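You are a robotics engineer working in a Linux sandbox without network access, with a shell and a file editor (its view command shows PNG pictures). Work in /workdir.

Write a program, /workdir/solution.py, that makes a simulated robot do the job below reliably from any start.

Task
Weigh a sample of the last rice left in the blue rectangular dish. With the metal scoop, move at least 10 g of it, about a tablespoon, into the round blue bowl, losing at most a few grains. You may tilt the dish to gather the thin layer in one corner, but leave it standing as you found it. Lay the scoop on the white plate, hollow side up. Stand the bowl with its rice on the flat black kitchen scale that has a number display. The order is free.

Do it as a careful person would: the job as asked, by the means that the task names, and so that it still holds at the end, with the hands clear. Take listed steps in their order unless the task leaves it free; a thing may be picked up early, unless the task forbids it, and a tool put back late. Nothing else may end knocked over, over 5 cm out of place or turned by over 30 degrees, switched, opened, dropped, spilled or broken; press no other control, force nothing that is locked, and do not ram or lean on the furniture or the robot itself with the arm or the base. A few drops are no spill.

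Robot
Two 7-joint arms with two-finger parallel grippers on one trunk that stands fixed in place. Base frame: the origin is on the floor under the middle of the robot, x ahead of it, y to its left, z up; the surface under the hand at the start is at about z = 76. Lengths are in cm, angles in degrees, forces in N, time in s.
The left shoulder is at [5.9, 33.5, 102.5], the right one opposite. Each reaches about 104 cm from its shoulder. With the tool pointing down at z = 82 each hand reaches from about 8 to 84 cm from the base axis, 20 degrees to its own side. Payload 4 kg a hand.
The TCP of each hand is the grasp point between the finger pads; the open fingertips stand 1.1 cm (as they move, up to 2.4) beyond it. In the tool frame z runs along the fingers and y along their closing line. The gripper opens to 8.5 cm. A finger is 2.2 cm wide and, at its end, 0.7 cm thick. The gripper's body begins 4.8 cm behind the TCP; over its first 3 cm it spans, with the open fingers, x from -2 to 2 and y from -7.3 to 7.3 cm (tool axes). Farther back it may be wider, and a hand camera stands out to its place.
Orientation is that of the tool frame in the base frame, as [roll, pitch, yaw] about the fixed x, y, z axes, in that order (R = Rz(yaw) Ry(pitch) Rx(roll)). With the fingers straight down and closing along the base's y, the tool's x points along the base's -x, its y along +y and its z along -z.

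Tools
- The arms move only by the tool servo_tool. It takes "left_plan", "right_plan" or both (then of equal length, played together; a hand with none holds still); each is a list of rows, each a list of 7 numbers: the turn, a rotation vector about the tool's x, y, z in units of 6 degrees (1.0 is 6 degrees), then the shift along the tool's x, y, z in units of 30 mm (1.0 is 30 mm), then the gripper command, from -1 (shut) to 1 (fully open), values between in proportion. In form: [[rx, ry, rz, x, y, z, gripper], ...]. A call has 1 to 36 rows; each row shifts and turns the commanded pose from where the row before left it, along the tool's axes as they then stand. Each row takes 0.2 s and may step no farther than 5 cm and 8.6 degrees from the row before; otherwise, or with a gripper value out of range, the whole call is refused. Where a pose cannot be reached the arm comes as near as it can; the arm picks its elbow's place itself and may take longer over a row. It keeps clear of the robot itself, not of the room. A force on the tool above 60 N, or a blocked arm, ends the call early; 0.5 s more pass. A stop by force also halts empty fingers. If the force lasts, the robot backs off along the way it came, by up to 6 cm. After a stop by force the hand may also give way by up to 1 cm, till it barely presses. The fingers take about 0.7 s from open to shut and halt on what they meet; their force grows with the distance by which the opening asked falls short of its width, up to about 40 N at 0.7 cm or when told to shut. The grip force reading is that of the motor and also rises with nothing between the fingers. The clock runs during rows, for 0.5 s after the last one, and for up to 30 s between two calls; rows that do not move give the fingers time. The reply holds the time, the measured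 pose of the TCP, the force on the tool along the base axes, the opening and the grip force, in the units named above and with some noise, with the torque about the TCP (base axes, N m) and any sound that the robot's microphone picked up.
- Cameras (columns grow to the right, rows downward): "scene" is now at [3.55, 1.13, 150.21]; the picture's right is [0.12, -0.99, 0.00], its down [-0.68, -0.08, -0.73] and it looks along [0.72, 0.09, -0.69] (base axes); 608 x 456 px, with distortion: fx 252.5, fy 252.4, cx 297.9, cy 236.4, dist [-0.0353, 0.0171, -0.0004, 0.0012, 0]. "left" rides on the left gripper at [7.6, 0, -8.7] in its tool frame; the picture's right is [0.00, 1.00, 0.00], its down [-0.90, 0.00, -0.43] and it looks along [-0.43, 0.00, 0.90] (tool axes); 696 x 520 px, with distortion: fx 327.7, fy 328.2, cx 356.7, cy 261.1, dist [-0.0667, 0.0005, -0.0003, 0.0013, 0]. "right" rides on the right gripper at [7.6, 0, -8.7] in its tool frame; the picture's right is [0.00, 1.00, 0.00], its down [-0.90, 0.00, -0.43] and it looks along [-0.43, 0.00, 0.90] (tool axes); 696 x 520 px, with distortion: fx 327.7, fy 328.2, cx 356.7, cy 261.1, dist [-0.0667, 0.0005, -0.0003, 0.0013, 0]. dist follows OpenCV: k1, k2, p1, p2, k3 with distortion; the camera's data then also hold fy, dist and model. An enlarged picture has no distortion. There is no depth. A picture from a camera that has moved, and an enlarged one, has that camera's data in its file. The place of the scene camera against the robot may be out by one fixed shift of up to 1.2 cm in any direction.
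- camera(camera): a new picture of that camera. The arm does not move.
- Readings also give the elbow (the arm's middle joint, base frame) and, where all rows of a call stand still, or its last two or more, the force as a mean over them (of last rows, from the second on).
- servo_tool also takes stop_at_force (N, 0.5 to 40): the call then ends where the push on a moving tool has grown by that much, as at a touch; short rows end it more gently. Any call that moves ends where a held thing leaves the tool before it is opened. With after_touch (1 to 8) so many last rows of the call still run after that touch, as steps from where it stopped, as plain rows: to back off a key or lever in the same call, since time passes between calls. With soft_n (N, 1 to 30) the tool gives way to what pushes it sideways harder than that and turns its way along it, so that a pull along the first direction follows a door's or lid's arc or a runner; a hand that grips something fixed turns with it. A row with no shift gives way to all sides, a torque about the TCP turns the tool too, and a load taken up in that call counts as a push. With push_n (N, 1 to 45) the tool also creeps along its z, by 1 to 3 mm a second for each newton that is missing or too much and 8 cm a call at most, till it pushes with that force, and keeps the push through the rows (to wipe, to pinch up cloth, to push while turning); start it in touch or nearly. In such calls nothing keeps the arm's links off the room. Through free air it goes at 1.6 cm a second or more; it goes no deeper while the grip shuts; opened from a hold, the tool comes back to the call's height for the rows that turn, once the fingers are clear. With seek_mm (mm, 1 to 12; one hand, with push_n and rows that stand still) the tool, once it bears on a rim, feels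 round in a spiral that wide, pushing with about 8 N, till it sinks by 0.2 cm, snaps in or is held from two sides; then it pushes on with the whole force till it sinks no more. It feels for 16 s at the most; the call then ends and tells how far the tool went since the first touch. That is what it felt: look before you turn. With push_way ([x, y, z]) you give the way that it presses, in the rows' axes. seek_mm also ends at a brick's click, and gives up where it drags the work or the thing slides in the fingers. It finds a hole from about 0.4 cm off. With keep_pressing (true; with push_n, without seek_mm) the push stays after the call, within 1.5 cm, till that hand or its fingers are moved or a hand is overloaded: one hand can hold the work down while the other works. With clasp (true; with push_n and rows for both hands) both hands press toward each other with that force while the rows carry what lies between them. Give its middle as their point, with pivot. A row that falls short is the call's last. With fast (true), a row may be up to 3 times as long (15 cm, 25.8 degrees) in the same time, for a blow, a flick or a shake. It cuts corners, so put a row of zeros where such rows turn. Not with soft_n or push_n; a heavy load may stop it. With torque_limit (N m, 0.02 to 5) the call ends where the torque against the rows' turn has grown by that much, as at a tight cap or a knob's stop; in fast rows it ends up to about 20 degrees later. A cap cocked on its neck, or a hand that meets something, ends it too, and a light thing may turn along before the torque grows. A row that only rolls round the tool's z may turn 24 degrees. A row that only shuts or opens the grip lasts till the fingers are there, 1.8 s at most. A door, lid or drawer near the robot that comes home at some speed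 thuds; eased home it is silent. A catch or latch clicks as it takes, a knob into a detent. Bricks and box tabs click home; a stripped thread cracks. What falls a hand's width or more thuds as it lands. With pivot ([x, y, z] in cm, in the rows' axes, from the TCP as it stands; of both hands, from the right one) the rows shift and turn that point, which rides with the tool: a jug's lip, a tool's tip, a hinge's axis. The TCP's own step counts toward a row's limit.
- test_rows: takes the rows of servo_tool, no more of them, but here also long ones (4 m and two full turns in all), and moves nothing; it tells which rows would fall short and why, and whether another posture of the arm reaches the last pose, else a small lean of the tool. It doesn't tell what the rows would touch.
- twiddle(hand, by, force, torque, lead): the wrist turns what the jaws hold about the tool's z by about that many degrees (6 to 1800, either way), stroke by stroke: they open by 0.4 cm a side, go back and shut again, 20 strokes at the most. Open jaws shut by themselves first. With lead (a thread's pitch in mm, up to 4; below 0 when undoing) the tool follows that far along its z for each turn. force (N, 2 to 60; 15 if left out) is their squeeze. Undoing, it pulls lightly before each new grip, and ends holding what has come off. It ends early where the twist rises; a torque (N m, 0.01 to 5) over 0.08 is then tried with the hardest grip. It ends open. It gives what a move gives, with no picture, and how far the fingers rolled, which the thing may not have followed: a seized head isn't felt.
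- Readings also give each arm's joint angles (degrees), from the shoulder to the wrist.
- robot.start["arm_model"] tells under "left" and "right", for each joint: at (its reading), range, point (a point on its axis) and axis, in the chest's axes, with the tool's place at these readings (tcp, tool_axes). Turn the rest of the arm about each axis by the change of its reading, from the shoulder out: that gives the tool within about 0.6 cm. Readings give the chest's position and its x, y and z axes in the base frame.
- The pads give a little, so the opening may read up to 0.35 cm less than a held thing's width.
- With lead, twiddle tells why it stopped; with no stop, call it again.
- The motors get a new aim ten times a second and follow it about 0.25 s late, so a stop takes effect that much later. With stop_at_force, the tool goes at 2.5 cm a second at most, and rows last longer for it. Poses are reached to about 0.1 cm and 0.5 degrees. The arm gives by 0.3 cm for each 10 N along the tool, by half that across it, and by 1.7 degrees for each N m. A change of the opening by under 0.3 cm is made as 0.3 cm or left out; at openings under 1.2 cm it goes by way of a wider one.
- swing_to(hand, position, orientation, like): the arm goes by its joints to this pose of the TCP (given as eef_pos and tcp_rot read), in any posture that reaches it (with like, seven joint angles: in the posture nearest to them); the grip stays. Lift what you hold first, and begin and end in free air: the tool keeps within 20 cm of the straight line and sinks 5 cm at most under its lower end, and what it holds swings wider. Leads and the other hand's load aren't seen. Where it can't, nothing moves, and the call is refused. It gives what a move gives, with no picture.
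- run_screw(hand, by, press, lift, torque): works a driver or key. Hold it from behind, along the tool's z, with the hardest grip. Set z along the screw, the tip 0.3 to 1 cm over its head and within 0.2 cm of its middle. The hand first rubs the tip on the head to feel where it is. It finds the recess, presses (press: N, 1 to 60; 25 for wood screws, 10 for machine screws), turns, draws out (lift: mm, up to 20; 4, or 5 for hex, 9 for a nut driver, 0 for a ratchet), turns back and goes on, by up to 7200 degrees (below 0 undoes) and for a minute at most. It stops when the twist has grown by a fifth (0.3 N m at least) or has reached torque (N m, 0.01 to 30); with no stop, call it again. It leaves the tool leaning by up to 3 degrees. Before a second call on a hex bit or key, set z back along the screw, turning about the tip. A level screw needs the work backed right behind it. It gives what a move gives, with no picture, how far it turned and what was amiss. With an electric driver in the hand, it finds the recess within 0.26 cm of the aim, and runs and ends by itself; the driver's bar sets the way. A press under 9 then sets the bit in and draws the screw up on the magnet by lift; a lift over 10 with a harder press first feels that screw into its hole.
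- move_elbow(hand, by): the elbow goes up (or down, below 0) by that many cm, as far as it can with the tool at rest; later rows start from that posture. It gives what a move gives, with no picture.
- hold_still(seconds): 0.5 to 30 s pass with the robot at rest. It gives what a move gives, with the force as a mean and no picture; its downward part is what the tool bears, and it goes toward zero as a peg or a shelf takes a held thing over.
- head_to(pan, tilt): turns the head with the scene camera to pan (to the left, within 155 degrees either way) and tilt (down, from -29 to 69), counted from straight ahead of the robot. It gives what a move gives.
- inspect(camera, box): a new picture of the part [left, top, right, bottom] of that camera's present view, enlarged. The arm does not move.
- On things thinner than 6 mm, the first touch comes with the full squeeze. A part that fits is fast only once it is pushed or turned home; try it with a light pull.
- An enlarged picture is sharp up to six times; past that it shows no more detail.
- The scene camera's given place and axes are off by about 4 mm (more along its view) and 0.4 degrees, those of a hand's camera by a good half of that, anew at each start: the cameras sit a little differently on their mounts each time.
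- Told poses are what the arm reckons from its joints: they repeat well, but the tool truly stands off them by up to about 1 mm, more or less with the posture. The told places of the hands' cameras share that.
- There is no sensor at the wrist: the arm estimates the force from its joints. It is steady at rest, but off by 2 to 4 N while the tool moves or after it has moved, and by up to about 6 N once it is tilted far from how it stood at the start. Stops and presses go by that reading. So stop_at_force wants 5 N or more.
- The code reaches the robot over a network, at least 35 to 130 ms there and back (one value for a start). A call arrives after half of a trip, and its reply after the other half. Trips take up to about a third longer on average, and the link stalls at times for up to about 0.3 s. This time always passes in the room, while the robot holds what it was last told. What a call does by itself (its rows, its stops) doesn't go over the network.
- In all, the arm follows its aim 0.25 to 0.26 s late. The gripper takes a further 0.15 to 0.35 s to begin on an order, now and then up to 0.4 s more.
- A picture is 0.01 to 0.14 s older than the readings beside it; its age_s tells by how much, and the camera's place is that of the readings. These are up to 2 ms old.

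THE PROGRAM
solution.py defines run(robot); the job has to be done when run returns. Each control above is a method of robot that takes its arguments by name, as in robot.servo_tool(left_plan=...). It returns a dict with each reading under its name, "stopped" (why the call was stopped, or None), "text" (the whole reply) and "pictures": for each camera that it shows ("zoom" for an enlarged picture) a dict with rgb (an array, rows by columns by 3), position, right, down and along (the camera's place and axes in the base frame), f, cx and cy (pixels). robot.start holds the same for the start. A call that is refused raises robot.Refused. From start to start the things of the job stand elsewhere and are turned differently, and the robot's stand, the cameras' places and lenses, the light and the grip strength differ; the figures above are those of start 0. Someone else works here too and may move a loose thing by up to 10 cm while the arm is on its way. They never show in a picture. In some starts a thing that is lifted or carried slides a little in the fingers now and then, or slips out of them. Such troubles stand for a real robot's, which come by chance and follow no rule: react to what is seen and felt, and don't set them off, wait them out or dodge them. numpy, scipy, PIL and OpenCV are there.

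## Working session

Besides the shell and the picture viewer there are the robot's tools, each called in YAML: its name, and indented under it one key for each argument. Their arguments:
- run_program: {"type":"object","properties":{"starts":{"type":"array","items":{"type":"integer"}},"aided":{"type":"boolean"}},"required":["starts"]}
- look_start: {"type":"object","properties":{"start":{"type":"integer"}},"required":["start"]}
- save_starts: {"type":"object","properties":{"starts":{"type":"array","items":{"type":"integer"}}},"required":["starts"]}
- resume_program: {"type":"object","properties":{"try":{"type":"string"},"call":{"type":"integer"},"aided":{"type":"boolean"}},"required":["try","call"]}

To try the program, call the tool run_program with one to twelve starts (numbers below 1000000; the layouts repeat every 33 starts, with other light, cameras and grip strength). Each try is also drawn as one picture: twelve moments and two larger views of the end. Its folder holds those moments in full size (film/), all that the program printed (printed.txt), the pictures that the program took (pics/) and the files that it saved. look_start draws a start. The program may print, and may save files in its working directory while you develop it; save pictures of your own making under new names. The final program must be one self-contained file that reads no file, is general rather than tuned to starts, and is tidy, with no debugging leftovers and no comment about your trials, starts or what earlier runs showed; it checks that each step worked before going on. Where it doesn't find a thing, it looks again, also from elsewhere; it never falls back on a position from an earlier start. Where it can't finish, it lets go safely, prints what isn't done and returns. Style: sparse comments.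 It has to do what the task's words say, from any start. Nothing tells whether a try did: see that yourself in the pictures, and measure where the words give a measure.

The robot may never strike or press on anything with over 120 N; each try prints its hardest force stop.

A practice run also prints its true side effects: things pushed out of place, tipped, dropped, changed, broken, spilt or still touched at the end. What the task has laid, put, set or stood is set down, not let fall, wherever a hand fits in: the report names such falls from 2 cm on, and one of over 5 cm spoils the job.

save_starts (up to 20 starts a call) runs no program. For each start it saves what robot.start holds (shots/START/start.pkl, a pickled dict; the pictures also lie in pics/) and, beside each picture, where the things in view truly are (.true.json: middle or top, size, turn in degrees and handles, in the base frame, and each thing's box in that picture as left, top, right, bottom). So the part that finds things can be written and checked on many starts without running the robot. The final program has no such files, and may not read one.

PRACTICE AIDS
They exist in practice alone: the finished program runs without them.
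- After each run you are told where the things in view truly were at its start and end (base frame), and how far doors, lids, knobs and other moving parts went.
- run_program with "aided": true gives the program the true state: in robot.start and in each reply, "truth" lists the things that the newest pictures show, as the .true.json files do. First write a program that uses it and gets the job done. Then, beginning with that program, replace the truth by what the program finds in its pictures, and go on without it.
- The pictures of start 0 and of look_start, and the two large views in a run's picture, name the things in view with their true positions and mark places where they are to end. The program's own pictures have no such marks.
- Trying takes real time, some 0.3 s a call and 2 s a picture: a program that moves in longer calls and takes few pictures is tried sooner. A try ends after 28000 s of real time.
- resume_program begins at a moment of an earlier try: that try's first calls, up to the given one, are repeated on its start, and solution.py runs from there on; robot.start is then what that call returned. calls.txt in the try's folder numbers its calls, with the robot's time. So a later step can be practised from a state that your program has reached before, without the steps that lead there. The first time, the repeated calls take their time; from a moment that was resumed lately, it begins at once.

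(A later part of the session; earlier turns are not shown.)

View /workdir/runs/017_start4/film.png

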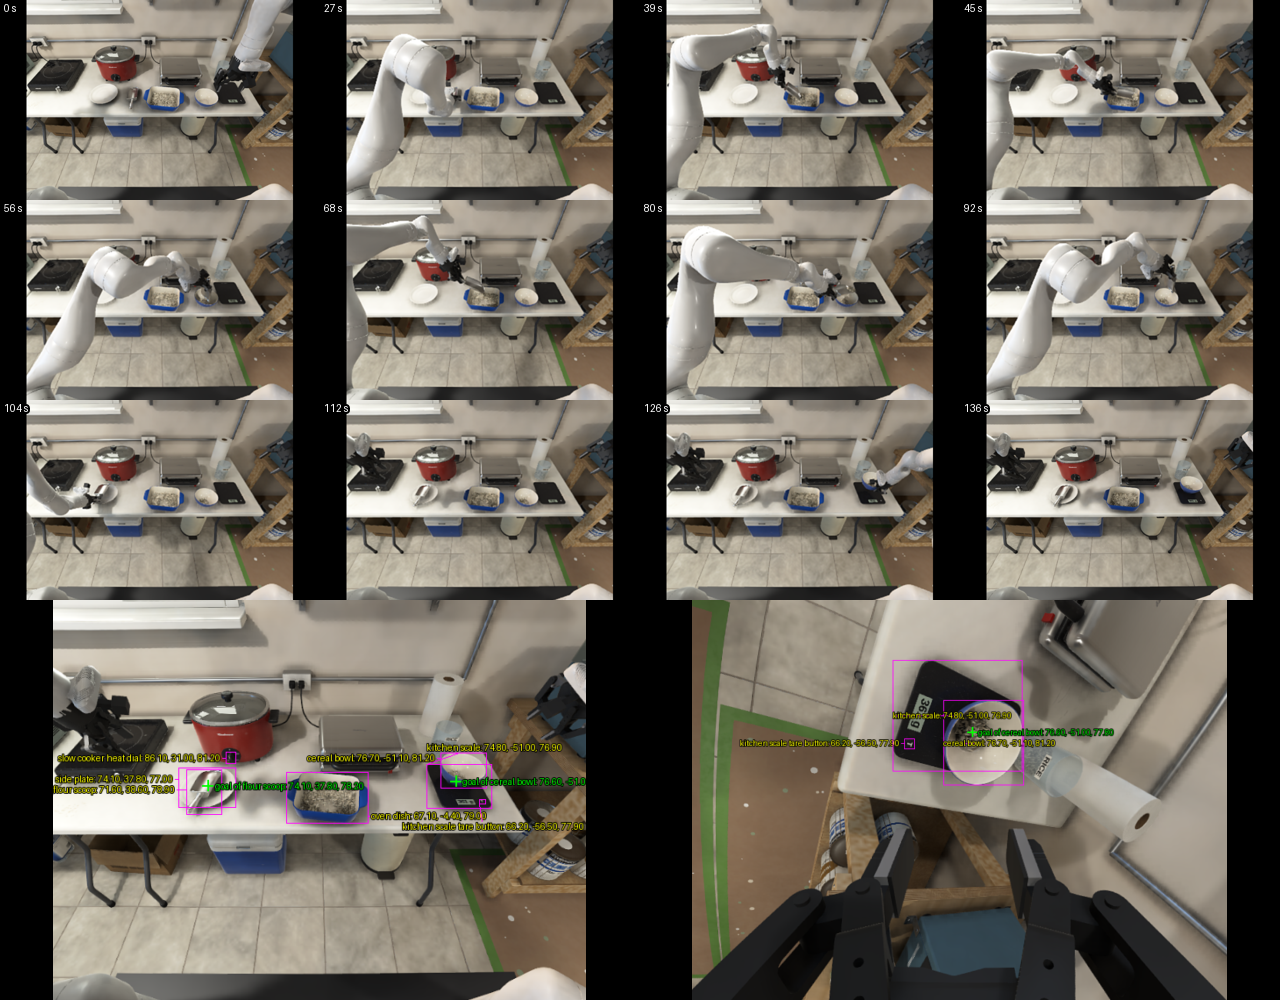

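```bash
cd /workdir && cat build.sh && wc -l p_*.py && cat p_head.py p_things.py
```

```text
#!/bin/bash
cd /workdir; cat p_head.py p_things.py p_see.py p_move.py p_job.py > solution.py
if [ "$1" = dev ]; then cat p_dev.py >> solution.py; [ -n "$2" ] && cat $2 >> solution.py; fi
python3 -m py_compile solution.py && wc -l solution.py
   64 p_dev.py
   93 p_head.py
  572 p_job.py
  185 p_move.py
  252 p_see.py
   61 p_things.py
 1227 total
"""Scoop a sample of rice from the dish into the bowl, lay the scoop on the plate, stand the bowl on the scale.

Units are cm and degrees; poses are 4x4 matrices in the base frame.
"""
from collections import namedtuple

import cv2
import numpy as np
from numpy.linalg import inv, norm
from scipy.interpolate import CubicSpline
from scipy.optimize import least_squares
from scipy.spatial.transform import Rotation

TABLE = 76.0
UP = np.array([0.0, 0.0, 1.0])


# ---------------------------------------------------------------- geometry

def turn(axis, degrees):
    T = np.eye(4)
    i = "xyz".index(axis)
    j, k = (i + 1) % 3, (i + 2) % 3
    T[j, j] = T[k, k] = np.cos(np.radians(degrees))
    T[k, j] = np.sin(np.radians(degrees))
    T[j, k] = -T[k, j]
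    return T


def shift(x, y, z):
    T = np.eye(4)
    T[:3, 3] = x, y, z
    return T


def frame_of(origin, axes):
    T = shift(*origin)
    T[:3, :3] = np.transpose(axes)
    return T


def motion(v):
    T = shift(*v[:3])
    T[:3, :3] = Rotation.from_rotvec(np.radians(v[3:])).as_matrix()
    return T


def apply(T, points):
    return np.asarray(points, float) @ T[:3, :3].T + T[:3, 3]


def standing(x, y, yaw=0.0):
    return shift(x, y, TABLE) @ turn("z", yaw)


def yaw_of(T):
    return np.degrees(np.arctan2(T[1, 0], T[0, 0]))


def level(T):
    return standing(*T[:2, 3], yaw_of(T))


def wrap(degrees):
    return (degrees + 180) % 360 - 180


def apart(A, B):
    """Distance and angle between two poses."""
    cos = (np.trace(A[:3, :3].T @ B[:3, :3]) - 1) / 2
    return norm(A[:3, 3] - B[:3, 3]), np.degrees(np.arccos(np.clip(cos, -1, 1)))


def resample(points, step):
    points = np.asarray(points, float)
    s = np.r_[0, np.cumsum(norm(np.diff(points, axis=0), axis=1))]
    at = np.linspace(0, s[-1], max(3, int(s[-1] / step) + 1))
    return np.stack([np.interp(at, s, c) for c in points.T], 1)


def rounded_box(half_x, half_y, radius, z, step=0.7):
    corners = []
    for k, (sx, sy) in enumerate([(1, 1), (-1, 1), (-1, -1), (1, -1)]):
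        a = np.radians(90 * k + np.linspace(0, 90, 12))
        corners.append(np.c_[sx * (half_x - radius) + radius * np.cos(a),
                             sy * (half_y - radius) + radius * np.sin(a), np.full(12, z)])
    return resample(np.vstack(corners + [corners[0][:1]]), step)


def ring(radius, z):
    return rounded_box(radius, radius, radius, z, 0.5)


# ---------------------------------------------------------------- the things

# curves(eye) gives the outlines as seen from that point, each with the sign of the step in `channel`
# from its left to its right side (0: either). `contrast` is the step that counts as a full edge, `rough`
# the outline's error, `rest` the thing's pose on the table and `slack` how far that may be off.
Thing = namedtuple("Thing", "name curves channel contrast rough height yaws enough slack rest",
                   defaults=[(1, 1, 0, 0, 0, 5), np.eye(4)])

DISH_RIM = rounded_box(10.15, 8.62, 3.1, 6.0)
DISH_EAR = resample([(10.8, -5.1, 5.8), (12.3, -4.2, 5.8), (12.85, -3.4, 5.8), (13.0, -2.5, 5.8),
                     (13.0, 2.5, 5.8), (12.85, 3.4, 5.8), (12.3, 4.2, 5.8), (10.8, 5.1, 5.8)], 0.7)
DISH_CURVES = [(DISH_RIM, 1), (DISH_EAR, -1), (DISH_EAR * [-1, -1, 1], -1)]
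BOWL_CURVES = [(ring(7.3, 6.8), 1)]
RIM = shift(-7.1, 0, 5.7)
PLATE_CURVES = [(ring(9.9, 2.0), -1)]
SCALE_CURVES = [(rounded_box(11.0, 8.5, 2.0, 1.8), 1), (rounded_box(1.2, 3.0, 0.1, 1.8, 0.5) + [-8.6, 0, 0], -1)]
BAR_CURVES = [(resample([(5.5, 11.5, 8.5), (2.0, 11.4, 8.5), (0.3, 10.7, 8.5), (-0.9, 9.3, 8.5), (-1.35, 7.5, 8.5),
                         (-1.35, -7.5, 8.5), (-0.9, -9.3, 8.5), (0.3, -10.7, 8.5), (2.0, -11.4, 8.5),
                         (5.5, -11.5, 8.5)], 0.6), 1),
              (resample([(1.35, -7.5, 8.5), (1.35, 7.5, 8.5)], 0.9), 1)]

# Scoop frame: origin under the back plate, x toward the lip, z out of the hollow.
LIP = np.array([13.4, 0.0, 0.0])
PINCH = shift(-2.4, 0, 2.1)
HALF_RIM = np.array([(13.35, 0, 0.14), (13.27, 0.8, 0.31), (13.02, 1.5, 0.59), (12.9, 2.1, 0.99), (12.2, 2.83, 1.46),
                     (11, 3.52, 2.11), (9.5, 3.71, 2.74), (8, 3.77, 3.16), (6, 3.76, 3.35), (3, 3.7, 3.35),
                     (0, 3.51, 3.37)])
SCOOP_RIM = resample(CubicSpline(np.arange(21), np.r_[(HALF_RIM * [1, -1, 1])[::-1], HALF_RIM[1:]],
                                 bc_type="natural")(np.linspace(0, 20, 81)), 0.5)
SCOOP_BACK = resample([(0.1, 3.2, 3.37), (0.1, -3.2, 3.37)], 0.4)
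HANDLE_X = np.linspace(-0.8, -7.7, 15)
HANDLE_AXIS = np.c_[HANDLE_X, 0 * HANDLE_X, 1.88 - 0.09 * HANDLE_X]
HANDLE_RADIUS = np.interp(-HANDLE_X, [0, 1, 2.5, 4, 5.5, 7, 8], [0.99, 0.79, 0.81, 0.97, 1.09, 1.11, 1.0])[:, None]


def scoop_curves(eye):
    side = np.cross([1, 0, -0.09], HANDLE_AXIS - eye)
    side /= norm(side, axis=1)[:, None]
    back = np.cross(HANDLE_AXIS[-1] - eye, side[-1])
    back *= -np.sign(back[0]) / norm(back)
    a = np.radians(np.linspace(-60, 60, 5))[:, None]
    end = HANDLE_AXIS[-1] + HANDLE_RADIUS[-1] * (np.cos(a) * back + np.sin(a) * side[-1])
    return [(SCOOP_RIM, 0), (SCOOP_BACK, 0), (HANDLE_AXIS + side * HANDLE_RADIUS, 0),
            (HANDLE_AXIS - side * HANDLE_RADIUS, 0), (end, 0)]


DISH = Thing("dish", lambda eye: DISH_CURVES, "dark blue", 0.15, 0.15, 6.0, range(0, 180, 4), 0.62)
BOWL = Thing("bowl", lambda eye: BOWL_CURVES, "dark blue", 0.12, 0.2, 6.8, [0], 0.68, (1, 1, 0, 0, 0, 0))
PLATE = Thing("plate", lambda eye: PLATE_CURVES, "crisp", 0.02, 0.2, 2.0, [0], 0.57, (1, 1, 0, 0, 0, 0))
SCALE = Thing("scale", lambda eye: SCALE_CURVES, "light", 0.35, 0.15, 1.8, range(0, 360, 4), 0.6)
SCOOP = Thing("scoop", scoop_curves, "light", 0.1, 0.06, 2.6, range(0, 360, 4), 0.68, (1, 1, 0, 4, 0, 5),
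              shift(0, 0, 0.03) @ turn("x", -10))
BAR = Thing("sandwich press handle", lambda eye: BAR_CURVES, "light", 0.25, 0.15, 8.5, range(-40, 41, 4), 0.7)

# How the bowl and the scoop may lie when they do not rest on the bare table.
ASKEW = {
    BOWL.name: [BOWL._replace(height=6.8 + z, rest=shift(0, 0, z), slack=(1, 1, 0.7, 8, 8, 0)) for z in (0.6, 1.8)],
    SCOOP.name: [SCOOP._replace(height=2.6 + z, rest=shift(0, 0, z) @ turn("y", pitch), slack=(1, 1, 1, 15, 6, 5))
                 for z, pitch in ((0.4, 0), (4.2, 13), (7, 26), (1.8, -20), (5.5, 0))]}
```

```bash
cd /workdir && cat p_see.py
```

```text
# ---------------------------------------------------------------- seeing

Fit = namedtuple("Fit", "pose score seen")
GRAINY = 0.3


class View:
    """A picture, its camera, and which pixels are not covered by the hand or what it holds."""

    def __init__(self, picture):
        self.rgb = np.asarray(picture["rgb"])
        self.eye = np.array(picture["position"], float)
        self.axes = np.array([picture["right"], picture["down"], picture["along"]], float)
        self.focal = np.array([picture["f"], picture.get("fy", picture["f"])])
        self.centre = np.array([picture["cx"], picture["cy"]])
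        self.dist = picture.get("dist", [0] * 5)
        smooth = cv2.GaussianBlur(self.rgb.astype(np.float32), (0, 0), 0.9) + 14
        light = np.log(smooth.mean(2))
        self.channels = {"light": light, "crisp": light - cv2.GaussianBlur(light, (0, 0), 3.5),
                         "white": np.log(smooth.min(2)),
                         "dark blue": np.log(smooth[..., 2] / smooth[..., 0]) - 0.6 * light}
        self.free = np.zeros(self.rgb.shape[:2], np.float32)
        self.free[4:-4, 4:-4] = 1

    def project(self, points):
        p = (np.asarray(points, float) - self.eye) @ self.axes.T
        depth = np.maximum(p[..., 2], 0.5)
        x, y = p[..., 0] / depth, p[..., 1] / depth
        k1, k2, p1, p2, k3 = self.dist
        r2 = np.minimum(x * x + y * y, 3.0)
        radial = 1 + r2 * (k1 + r2 * (k2 + r2 * k3))
        return np.stack([x * radial + 2 * p1 * x * y + p2 * (r2 + 2 * x * x),
                         y * radial + 2 * p2 * x * y + p1 * (r2 + 2 * y * y)], -1) * self.focal + self.centre

    def hide(self, points, margin=0):
        hull = cv2.convexHull(np.clip(self.project(points), -4000, 4000).astype(np.int32))
        cv2.fillConvexPoly(self.free, hull, 0)
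        if margin:
            cv2.polylines(self.free, [hull], True, 0, 2 * margin)

    def hide_glare(self):
        glare = (cv2.blur(self.rgb.min(2), (3, 3)) > 247).astype(np.uint8)
        self.free[cv2.erode(glare, np.ones((9, 9))) > 0] = 0


def sample(image, uv):
    uv = np.asarray(uv, np.float32)
    if uv.ndim == 2:
        return sample(image, uv[None])[0]
    return cv2.remap(image, uv[..., 0], uv[..., 1], cv2.INTER_LINEAR)


def outline(thing, pose, eye):
    """Points on the thing's outlines, their directions and their signs, in the thing's own frame."""
    curves = thing.curves(apply(inv(pose), eye))
    return (np.vstack([c for c, _ in curves]), np.vstack([np.gradient(c, axis=0) for c, _ in curves]),
            np.concatenate([np.full(len(c), sign) for c, sign in curves]))


def edge_profiles(view, thing, pose, reach):
    """How much each spot within reach pixels across the outline looks like an edge with a smooth side."""
    points, along, sign = outline(thing, pose, view.eye)
    uv = view.project(apply(pose, points))
    tangent = view.project(apply(pose, points + 0.1 * along)) - uv
    tangent /= norm(tangent, axis=1)[:, None] + 1e-9
    normal = np.c_[-tangent[:, 1], tangent[:, 0]]
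    offsets = np.arange(-reach - 11.5, reach + 11.51, 0.5)
    across = uv[:, None] + normal[:, None] * offsets[:, None]
    values = np.mean([sample(view.channels[thing.channel], across + k * tangent[:, None]) for k in (-2, 0, 2)], 0)
    step = (values[:, 6:] - values[:, :-6]) / thing.contrast
    rough = cv2.blur(np.abs(step), (15, 1))
    rough = np.minimum(rough[:, 7:-33], rough[:, 33:-7])
    step = np.where(sign[:, None] == 0, np.abs(step), np.maximum(step * sign[:, None], 0))[:, 20:-20]
    step *= np.clip(0.5 * step / (rough + 1e-6) - 0.8, 0, 1) * (sample(view.free, across[:, 23:-23]) > 0.99)
    return points, uv, normal, offsets[23:-23], step


def judge(view, thing, pose):
    """The share of the visible outline that has an edge right on it."""
    near = max(1, round(thing.rough * view.focal[0] / norm(view.eye - pose[:3, 3])))
    _, uv, _, _, step = edge_profiles(view, thing, pose, near)
    visible = sample(view.free, uv) > 0.99
    hits = np.minimum(step.max(1), 1)[visible].sum()
    return Fit(pose, hits / (0.75 * visible.sum() + 0.25 * len(uv)), visible.mean())


def refine(view, thing, pose, frame, slack, reaches):
    """Move the pose onto the edges; slack is the expected error along and about the axes of frame."""
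    slack = np.array(slack, float)
    local = inv(frame) @ pose
    x = np.zeros(6)
    loose = np.flatnonzero(slack)
    for reach in reaches:
        pose = frame @ motion(x) @ local
        points, uv, normal, offsets, step = edge_profiles(view, thing, pose, reach)
        best = ((np.minimum(step, 1) + 0.3 * np.sqrt(step)) * np.exp(-0.5 * (offsets / reach) ** 2)).argmax(1)
        strength = np.clip(step[np.arange(len(best)), best], 0, 1) ** 2
        moved = [view.project(apply(frame @ motion(x + 0.01 * np.eye(6)[k]) @ local, points)) for k in loose]
        J = np.stack([((m - uv) * normal).sum(1) / 0.01 for m in moved], 1)
        change = np.zeros(len(loose))
        for _ in range(4):
            weight = 0.2 * strength / (1 + ((offsets[best] - J @ change) / max(1.0, 0.3 * reach)) ** 2)
            change = np.linalg.solve((J.T * weight) @ J + np.diag(slack[loose] ** -2),
                                     (J.T * weight) @ offsets[best] - x[loose] / slack[loose] ** 2)
        x[loose] += change
    return judge(view, thing, frame @ motion(x) @ local)


def at_rest(thing, x, y, yaw):
    return standing(x, y, yaw) @ thing.rest


def proposals(view, thing, low, high, count):
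    """Likely places on the table within a box: a search of the outline in the picture laid flat."""
    cell, pad, bins = 0.4, 40, 24
    z = TABLE + thing.height
    xs, ys = (np.arange(a - pad * cell, b + (pad + 1) * cell, cell / 2) for a, b in zip(low, high))
    uv = view.project(np.stack(np.broadcast_arrays(xs[:, None], ys[None, :], z), -1))
    flat = sample(view.channels[thing.channel], uv)
    free = cv2.erode(sample(view.free, uv), np.ones((3, 3)))
    gx, gy = (cv2.Sobel(flat, -1, *d) / (4 * thing.contrast) for d in ((0, 1), (1, 0)))
    size, angle = cv2.cartToPolar(gx, gy)
    size = np.minimum(size, 1) * (free > 0.99)
    direction = np.round(angle * bins / (2 * np.pi)).astype(np.int16) % bins
    maps = np.array([cv2.dilate(size * (direction == k), np.ones((4, 4)))[::2, ::2] for k in range(bins)])
    maps = np.maximum(maps, 0.8 * np.maximum(np.roll(maps, 1, 0), np.roll(maps, -1, 0)))
    if thing.name == SCOOP.name:
        maps = np.maximum(maps, np.roll(maps, bins // 2, 0))
    maps -= maps.mean(0)
    maps[:, free[::2, ::2] < 0.99] = 0.2
    nx, ny = maps.shape[1] - 2 * pad, maps.shape[2] - 2 * pad
    middle = (np.array(low) + high) / 2
    best, best_yaw = np.full((nx, ny), -1.0, np.float32), np.zeros((nx, ny))
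    for yaw in thing.yaws:
        pose = at_rest(thing, *middle, yaw)
        points, along, sign = (a[::2] for a in outline(thing, pose, view.eye))
        rays = apply(pose, points) - view.eye
        cells = (view.eye[:2] + rays[:, :2] * (z - view.eye[2]) / rays[:, 2:] - middle) / cell
        cells = np.clip(np.round(cells).astype(int) + pad, 0, 2 * pad)
        along = along @ pose[:3, :3].T
        rising = np.arctan2(-along[:, 0], along[:, 1]) + np.pi * (sign < 0)
        total = np.zeros((nx, ny), np.float32)
        for (i, j), k in zip(cells, np.round(rising * bins / (2 * np.pi)).astype(int) % bins):
            total += maps[k, i:i + nx, j:j + ny]
        best_yaw[total > best] = yaw
        best = np.maximum(best, total)
    found = []
    for _ in range(count):
        i, j = np.unravel_index(best.argmax(), best.shape)
        found.append((low[0] + i * cell, low[1] + j * cell, best_yaw[i, j]))
        best[max(0, i - 2):i + 3, max(0, j - 2):j + 3] = -1
    return found


def best_of(fits):
    return max(fits, key=lambda fit: fit.score)


def fit_on_table(view, thing, x, y, yaw, reaches=(0.6, 0.45, 0.3, 0.2, 0.1)):
    pixels = view.focal[0] / norm(view.eye - [x, y, TABLE])
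    reaches = [max(2, round(cm * pixels)) for cm in reaches]
    pivot = standing(x, y, yaw) @ shift(0, 0, 2 + thing.rest[2, 3])
    fit = refine(view, thing, at_rest(thing, x, y, yaw), pivot, thing.slack, reaches)
    return fit._replace(score=fit.score * plainness(view, fit.pose)) if thing.name == PLATE.name else fit


def plainness(view, plate):
    """Falls from 1 to 0 as more of the plate's middle and of the table round it is not white."""
    white = np.percentile(view.channels["white"][::4, ::4], 90)
    shares = []
    for points in (np.vstack([ring(radius, 1.5) for radius in (4, 6, 8)]), ring(13, 0)):
        values = sample(view.channels["white"], view.project(apply(plate, points)))
        seen = sample(view.free, view.project(apply(plate, points))) > 0.99
        shares.append(np.count_nonzero(seen & (values < white - 0.7)) / (0.7 * seen.sum() + 0.3 * len(seen)))
    return np.clip(1.6 - 2 * max(shares), 0, 1)


def find(view, thing, low, high):
    """The best fit of the thing standing on the table within a box."""
    best = best_of(fit_on_table(view, thing, *place) for place in proposals(view, thing, low, high, 6))
    if thing.name == SCOOP.name:
        # its shadow and highlights run alongside its true edges
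        for sides, angles in (((-2, -1, 0, 1, 2), (-12, -6, 0, 6, 12)), ((-0.4, 0, 0.4), (-3, 0, 3))):
            middle = level(best.pose) @ shift(6, 0, 0)
            nearby = [middle @ shift(0, side, 0) @ turn("z", a) @ shift(-6, 0, 0) for side in sides for a in angles]
            best = best_of([best] + [fit_on_table(view, thing, *T[:2, 3], yaw_of(T), (0.45, 0.3, 0.2, 0.1))
                                     for T in nearby])
    return best


def box_corners(xs, ys, zs):
    return np.array([(x, y, z) for x in xs for y in ys for z in zs], float)


def hide_fingers(view, tool, opening):
    view.free[-60:] = 0
    half = opening / 2
    tip = 2.4 - 1.3 * (opening / 8.5) ** 2
    for side in (1, -1):
        pad = box_corners((-1.1, 1.1), (half, half + 0.8), [tip])
        joint = box_corners((-1.4, 1.4), (half, half + 1.5), [tip - 4.0])
        link = box_corners((-1.9, 1.9), (half - 0.3, half + 1.5), [tip - 5.2])
        knuckle = box_corners((-1.9, 1.9), (half, half + 3.6), [tip - 6.5])
        body = box_corners((-2.0, 2.0), (0.5, 7.3), [-6.5])
        for a, b in ((pad, joint), (joint, link), (link, knuckle), (knuckle, body)):
            view.hide(apply(tool, np.vstack([a, b]) * [1, side, 1]), 8)


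def varied(pose, pivot, moves):
    return [pose @ pivot @ motion(move) @ inv(pivot) for move in moves]


def fit_held_scoop(view, expected, margin):
    """The scoop at its expected pose, or sagged, twisted or slid in the fingers if that scores a margin better."""
    def settle(pose, moves, reaches):
        return [refine(view, SCOOP, start, start @ PINCH, [0.7, 0.15, 0.5, 6, 6, 1.5], reaches)
                for start in varied(pose, PINCH, moves)]

    likely = [(x, 0, 0, 0, sag, 0) for x in (-1, 0, 1) for sag in range(-18, 31, 6)]
    unlikely = [(x, 0, z, twist, sag, 0) for x, z in ((-1.5, 0), (1.5, 0), (0, -1), (0, 0)) for twist in (-35, 0, 35)
                for sag in range(-21, 57, 7)]
    nudges = [sign * np.array(move) for sign in (-1, 1) for move in
              [(0.4, 0, 0, 0, 0, 0), (0, 0, 0.4, 0, 2, 0), (0, 0, 0, 7, 0, 0), (0, 0, 0, 0, 3, 0)]]
    same, = settle(expected, [np.zeros(6)], (5, 3, 2))
    fits = [same._replace(score=same.score + margin * (same.score > 0.6))]
    for moves, good in ((likely, 0.88), (unlikely, 0.7)):
        if best_of(fits).score < good:
            best = best_of(settle(expected, moves, (14, 9, 6, 4, 3)))
            for _ in range(2):
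                best = best_of([best] + settle(best.pose, nudges, (7, 5, 3, 2)))
            fits.append(best)
    return best_of(fits)


def fit_held_bowl(view, expected):
    moves = [(0, 0, z, roll, sag, 0) for z in (0, -0.8) for roll in (-12, 0, 12) for sag in range(-4, 29, 6)]
    return best_of(refine(view, BOWL, start, start @ RIM, [0.3, 0.7, 0.7, 5, 6, 0], (30, 20, 12, 8, 5, 3))
                   for start in varied(expected, RIM, moves))


def grain_area(view, frame, half_x, half_y, inside):
    """Square cm of grainy texture on the frame's xy plane, counted where inside(x, y) holds."""
    cell = 0.06
    x, y = np.meshgrid(np.arange(-half_x, half_x, cell), np.arange(-half_y, half_y, cell), indexing="ij")
    uv = view.project(apply(frame, np.stack([x, y, 0 * x], -1)))
    flat = cv2.GaussianBlur(sample(view.channels["light"], uv), (0, 0), 1.0)
    gx, gy = (cv2.Sobel(flat, -1, *d) / (8 * cell) for d in ((1, 0), (0, 1)))
    a, b, c = (cv2.GaussianBlur(m, (0, 0), 0.25 / cell) for m in (gx * gx, gx * gy, gy * gy))
    weaker = np.sqrt(np.maximum((a + c) / 2 - np.hypot((a - c) / 2, b), 0))
    return np.count_nonzero((weaker > GRAINY) & inside(x, y)) * cell ** 2
```

```bash
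cd /workdir && cat p_move.py p_dev.py
```

```text
# ---------------------------------------------------------------- moving

DOWN = turn("y", 180)
SHOULDER = {"left": np.array([5.9, 33.5, 102.5]), "right": np.array([5.9, -33.5, 102.5])}
WRIST = np.array([0.0, 0.0, -31.0])
SHUT = -1.0


class Setback(Exception):
    """A step did not work out."""


def hand_pose(point, yaw, lean=0.0):
    """Fingers down, then leaning toward the camera's side."""
    return shift(*point) @ turn("z", yaw) @ DOWN @ turn("y", lean)


def swing(a, b):
    """The shortest rotation vector that takes direction a to direction b."""
    axis = np.cross(a, b)
    return axis / (norm(axis) + 1e-12) * np.degrees(np.arctan2(norm(axis), np.dot(a, b)))


def difference(A, B):
    """The shift and the rotation vector that lead from A to B, in A's axes."""
    step = inv(A) @ B
    return np.r_[step[:3, 3], Rotation.from_matrix(step[:3, :3]).as_rotvec(degrees=True)]


def wrist_reach(hand, tool):
    return norm((apply(tool, WRIST) - SHOULDER[hand])[:2])


def camera_pose(picture):
    return frame_of(picture["position"], [picture["right"], picture["down"], picture["along"]])


class Linkage:
    """An arm's joints, from the model that the robot gives."""

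    def __init__(self, start, hand):
        model = start["arm_model"][hand]
        self.chest = frame_of(start["chest position"], start["chest axes"])
        self.tool = frame_of(model["tcp"], model["tool_axes"])
        self.at, self.points, self.axes = (np.array(model[key], float) for key in ("at", "point", "axis"))
        self.limits = np.transpose(model["range"])

    def forward(self, angles):
        turns = Rotation.from_rotvec(self.axes * (angles - self.at)[:, None], degrees=True).as_matrix()
        T = self.chest
        for R, point in zip(turns, self.points):
            T = T @ frame_of(point - R @ point, R.T)
        return T @ self.tool

    def easy_posture(self, pose):
        """Joint angles for the pose with the elbow up and the forearm hardly twisted, and how far they miss it."""
        def misfit(angles):
            return np.r_[difference(self.forward(angles), pose) * [1, 1, 1, 0.5, 0.5, 0.5],
                         0.004 * angles[2], 0.007 * angles[4]]

        best = min((least_squares(misfit, [0, 40, 0, 90, 0, 50, roll], bounds=self.limits, max_nfev=40)
                    for roll in (-80, 80)), key=lambda result: result.cost)
        return best.x, norm(best.fun[:6])


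class Arms:
    """Leads the hands through poses and takes their pictures."""

    def __init__(self, robot):
        self.robot = robot
        self.reading = robot.start
        self.fingers = {hand: 1.0 for hand in SHOULDER}
        self.linkage = {hand: Linkage(robot.start, hand) for hand in SHOULDER}
        self.mount = {hand: inv(self.pose(hand)) @ camera_pose(robot.start["pictures"][hand]) for hand in SHOULDER}

    def pose(self, hand):
        turned = Rotation.from_euler("xyz", self.reading[hand + "_tcp_rot"], degrees=True)
        return frame_of(self.reading[hand + "_eef_pos"], turned.as_matrix().T)

    def opening(self, hand):
        return self.reading[hand + "_opening"]

    def can_reach(self, hand, *poses):
        return all(self.linkage[hand].easy_posture(pose)[1] < 0.1 for pose in poses)

    def route(self, hand, targets, cm=4.8, degrees=8.4, about=(0, 0, 0), by_joints=False):
        """Poses through the targets, with the tool point `about` going in straight lines.

        With by_joints the hand turns on the first leg as it would if the joints went straight to an
        easy posture, which keeps the wrist from flipping over and running into its limits.
        """
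        def attitude(share):
            if by_joints:
                return self.linkage[hand].forward(now + share * (easy - now))
            return start @ motion(share * difference(start, target))

        if by_joints:
            now = np.array(self.reading[hand + "_joint angles"])
            easy, miss = self.linkage[hand].easy_posture(targets[0])
            by_joints = miss < 0.5
        steps = [self.pose(hand)]
        for target in targets:
            start = steps[-1]
            a, b = apply(start, about), apply(target, about)
            count, excess = 0, 2
            while excess > 1:
                count = int(count * min(excess, 2)) + 1
                leg = [frame_of(a + share * (b - a), attitude(share)[:3, :3].T) @ inv(shift(*about))
                       for share in np.arange(1, count) / count] + [target]
                excess = np.max([np.divide(apart(p, q), (cm, degrees)) for p, q in zip([start] + leg, leg)])
                if by_joints:
                    excess = max(excess, np.abs(easy - now).max() / (12 * count))
            steps += leg
            by_joints = False
        return steps

    def rows(self, hand, steps, count):
        moves = [difference(a, b) for a, b in zip(steps, steps[1:])] + [np.zeros(6)] * (count + 1 - len(steps))
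        return [[float(v) for v in (*move[3:] / 6, *move[:3] / 3, self.fingers[hand])] for move in moves]

    def play(self, routes, **options):
        """Run the routes together; True if they ended at a touch that was asked for."""
        count = max(len(steps) for steps in routes.values()) - 1
        plans = {hand + "_plan": self.rows(hand, steps, count) for hand, steps in routes.items()}
        for first in range(0, count, 36):
            try:
                self.reading = self.robot.servo_tool(**{k: v[first:first + 36] for k, v in plans.items()}, **options)
            except self.robot.Refused as refusal:
                raise Setback(f"a move was refused ({refusal})")
            if self.reading["stopped"]:
                if "stop_at_force" in options:
                    return True
                raise Setback(f"a move was stopped ({self.reading['stopped']})")
            for hand, steps in routes.items():
                cm, degrees = apart(self.pose(hand), steps[:first + 37][-1])
                if cm > 1.5 or degrees > 5:
                    raise Setback("a pose was out of reach")
        return False

    def move(self, hand, *targets, cm=4.8, degrees=8.4, about=(0, 0, 0), by_joints=False, **options):
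        return self.play({hand: self.route(hand, targets, cm, degrees, about, by_joints)}, **options)

    def unwind(self, hand, pose):
        """Take an empty hand to the pose in the easy posture, whatever posture the arm is in."""
        angles = Rotation.from_matrix(pose[:3, :3]).as_euler("xyz", degrees=True)
        try:
            self.reading = self.robot.swing_to(hand=hand, position=pose[:3, 3].tolist(), orientation=angles.tolist(),
                                               like=self.linkage[hand].easy_posture(pose)[0].tolist())
        except self.robot.Refused:
            self.move(hand, pose)

    def set_fingers(self, hand, command):
        self.fingers[hand] = command
        self.reading = self.robot.servo_tool(**{hand + "_plan": [[0, 0, 0, 0, 0, 0, command]]})
        return self.opening(hand)

    def look(self, hand):
        picture = self.robot.camera(camera=hand)["pictures"][hand]
        view = View(picture)
        view.tool = camera_pose(picture) @ inv(self.mount[hand])
        hide_fingers(view, view.tool, self.opening(hand))
        return view

    def enlarge(self, hand, point, radius):
        """A close view of what lies within that radius of the point."""
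        lens = self.robot.start["pictures"][hand]
        size = np.array(np.shape(lens["rgb"])[1::-1])
        *across, depth = apply(inv(self.pose(hand) @ self.mount[hand]), point)
        half = size * min(0.5, radius * lens["f"] / depth / size[1])
        middle = np.clip(np.array(across) * lens["f"] / depth + (lens["cx"], lens["cy"]), half, size - half)
        box = [int(v) for v in (*middle - half, *middle + half)]
        return View(self.robot.inspect(camera=hand, box=box)["pictures"]["zoom"])

    def aim(self, hand, eye, point, yaw):
        """The pose with the camera at eye and the point in the part of the picture above the fingers."""
        upright = hand_pose((0, 0, 0), yaw)
        lean = swing(apply(upright, (-0.17, 0, 1)), np.subtract(point, eye))
        return motion([*eye, *lean]) @ upright @ inv(shift(*self.mount[hand][:3, 3]))

    def overlook(self, hand, x, y, yaw):
        offset = np.array([x, y]) - SHOULDER[hand][:2]
        eye = np.r_[SHOULDER[hand][:2] + offset * min(1, 47 / norm(offset)), TABLE + 44]
        return self.aim(hand, eye, (x, y, TABLE), yaw)




# ================================================================ DEV ONLY
import glob as _glob, pickle as _pk, time as _tm, sys as _sys
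np.set_printoptions(precision=2, suppress=True, linewidth=200)
_D = {'n': 0, 'truth': {}, 'clock': 0}
_NAMES = {'dish': 'oven dish', 'bowl': 'cereal bowl', 'plate': 'side plate', 'scale': 'kitchen scale', 'scoop': 'flour scoop'}
class _Proxy:
    def __init__(s, r):
        s._r = r; s.start = r.start; s.Refused = r.Refused; s._old = None
        if globals().get('_REPLAY'):
            s._old = _glob.glob('/workdir/runs/%s_*' % _REPLAY[0])[0]; s.start = _pk.load(open(s._old + '/start.pkl', 'rb'))
        _pk.dump(dict(s.start), open('start.pkl', 'wb'))
    def __getattr__(s, name):
        f = getattr(s._r, name)
        def call(**kw):
            _D['n'] += 1; fn = '%s%03d.pkl' % ('c' if name in ('camera', 'inspect') else 's', _D['n'])
            if s._old and _D['n'] <= _REPLAY[1]: r = _pk.load(open(s._old + '/' + fn, 'rb'))
            else:
                try: r = f(**kw)
                except s.Refused as e: r = {'refused': str(e)}
            _pk.dump(dict(r), open(fn, 'wb'))
            if 'refused' in r: print('#%d %s REFUSED %s' % (_D['n'], name, r['refused'])); raise s.Refused(r['refused'])
            if r.get('clock', 0) > globals().get('_LIMIT', 200) and name == 'servo_tool': raise RuntimeError('dev time limit')
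            t = r.get('truth')
            if t: _D['truth'] = {x['name']: x for x in (t['things'] if isinstance(t, dict) else t)}
            who = '/'.join(fr.f_code.co_name for fr in (_sys._getframe(k) for k in (4, 3, 2)) if fr.f_code.co_name not in ('move', 'play', 'look', 'carry', 'call', 'w'))
            if name == 'servo_tool':
                for h in ('left', 'right'):
                    if h + '_plan' in kw:
                        print('#%d t=%.1f %s %s rows=%d' % (_D['n'], r['clock'], who, h, len(kw[h + '_plan'])), r[h + '_eef_pos'], 'F', r[h + '_ft_force'], 'op', r[h + '_opening'], r[h + '_gripper_force'], [int(a) for a in r[h + '_joint angles']], r['stopped'] or '')
                if r['stopped'] or 'out of reach' in r['text'] or 'sound' in r['text'] or 'heard' in r['text']: print('   TEXT', r['text'][:500].replace('\n', ' | '))
            elif name in ('camera', 'inspect'):
                print('#%d %s %s' % (_D['n'], who, kw))
            else: print('#%d t=%.1f %s' % (_D['n'], r['clock'], name), kw.get('hand'), r.get(str(kw.get('hand')) + '_joint angles'))
            return r
        return call
def _wrap(owner, name, show):
    f = owner[name] if isinstance(owner, dict) else getattr(owner, name)
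    def w(*a, **k):
        r = f(*a, **k); show(r, *a, **k); return r
    owner.__setitem__(name, w) if isinstance(owner, dict) else setattr(owner, name, w)
def _show_find(f, view, thing, low, high):
    t = _D['truth'].get(_NAMES.get(thing.name))
    c = apply(level(f.pose), (2.25, 0.45, 0)) if thing.name == 'scoop' else f.pose[:3, 3]
    print('    find %s %.2f seen %.2f' % (thing.name, f.score, f.seen), c[:2], '%.0f' % yaw_of(f.pose), ('err', c[:2] - t['centre'][:2], t['yaw'], t['tilt']) if t else '')
def _show_held(f, view, expected, margin):
    D = inv(expected @ PINCH) @ f.pose @ PINCH; t = _D['truth'].get('flour scoop')
    c = apply(f.pose @ inv(SCOOP.rest), [[2.25, 0.45, 2.07], [-4.35, 0.4, 2.5]])
    print('    held %.2f' % f.score, D[:3, 3], Rotation.from_matrix(D[:3, :3]).as_rotvec(degrees=True).round(1), 'lip', apply(f.pose, LIP), ('err', c[0] - t['centre'], c[1] - t['handles'][0], t['centre']) if t else '')
_wrap(globals(), 'find', _show_find); _wrap(globals(), 'fit_held_scoop', _show_held)
_wrap(globals(), 'fit_held_bowl', lambda f, v, e: print('    heldbowl %.2f' % f.score, apply(f.pose, (0, 0, 3.4)), np.degrees(f.pose[:2, 2]), _D['truth'].get('cereal bowl')))
_wrap(globals(), 'grain_area', lambda r, *a, **k: print('    grain %.1f' % r))
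_wrap(Job, 'spot', lambda r, s, v, th, **k: print('    spot', th.name, r, s.places[th.name][:2, 3] if r else ''))
_run = run
def run(robot):
    p = _Proxy(robot)
    try: (globals().get('_experiment') or _run)(p)
    except Exception:
        import traceback; print(traceback.format_exc())
    print('END')
    try:
        p.inspect(camera='scene', box=[330, 130, 608, 338])
    except Exception as e: print(e)
```

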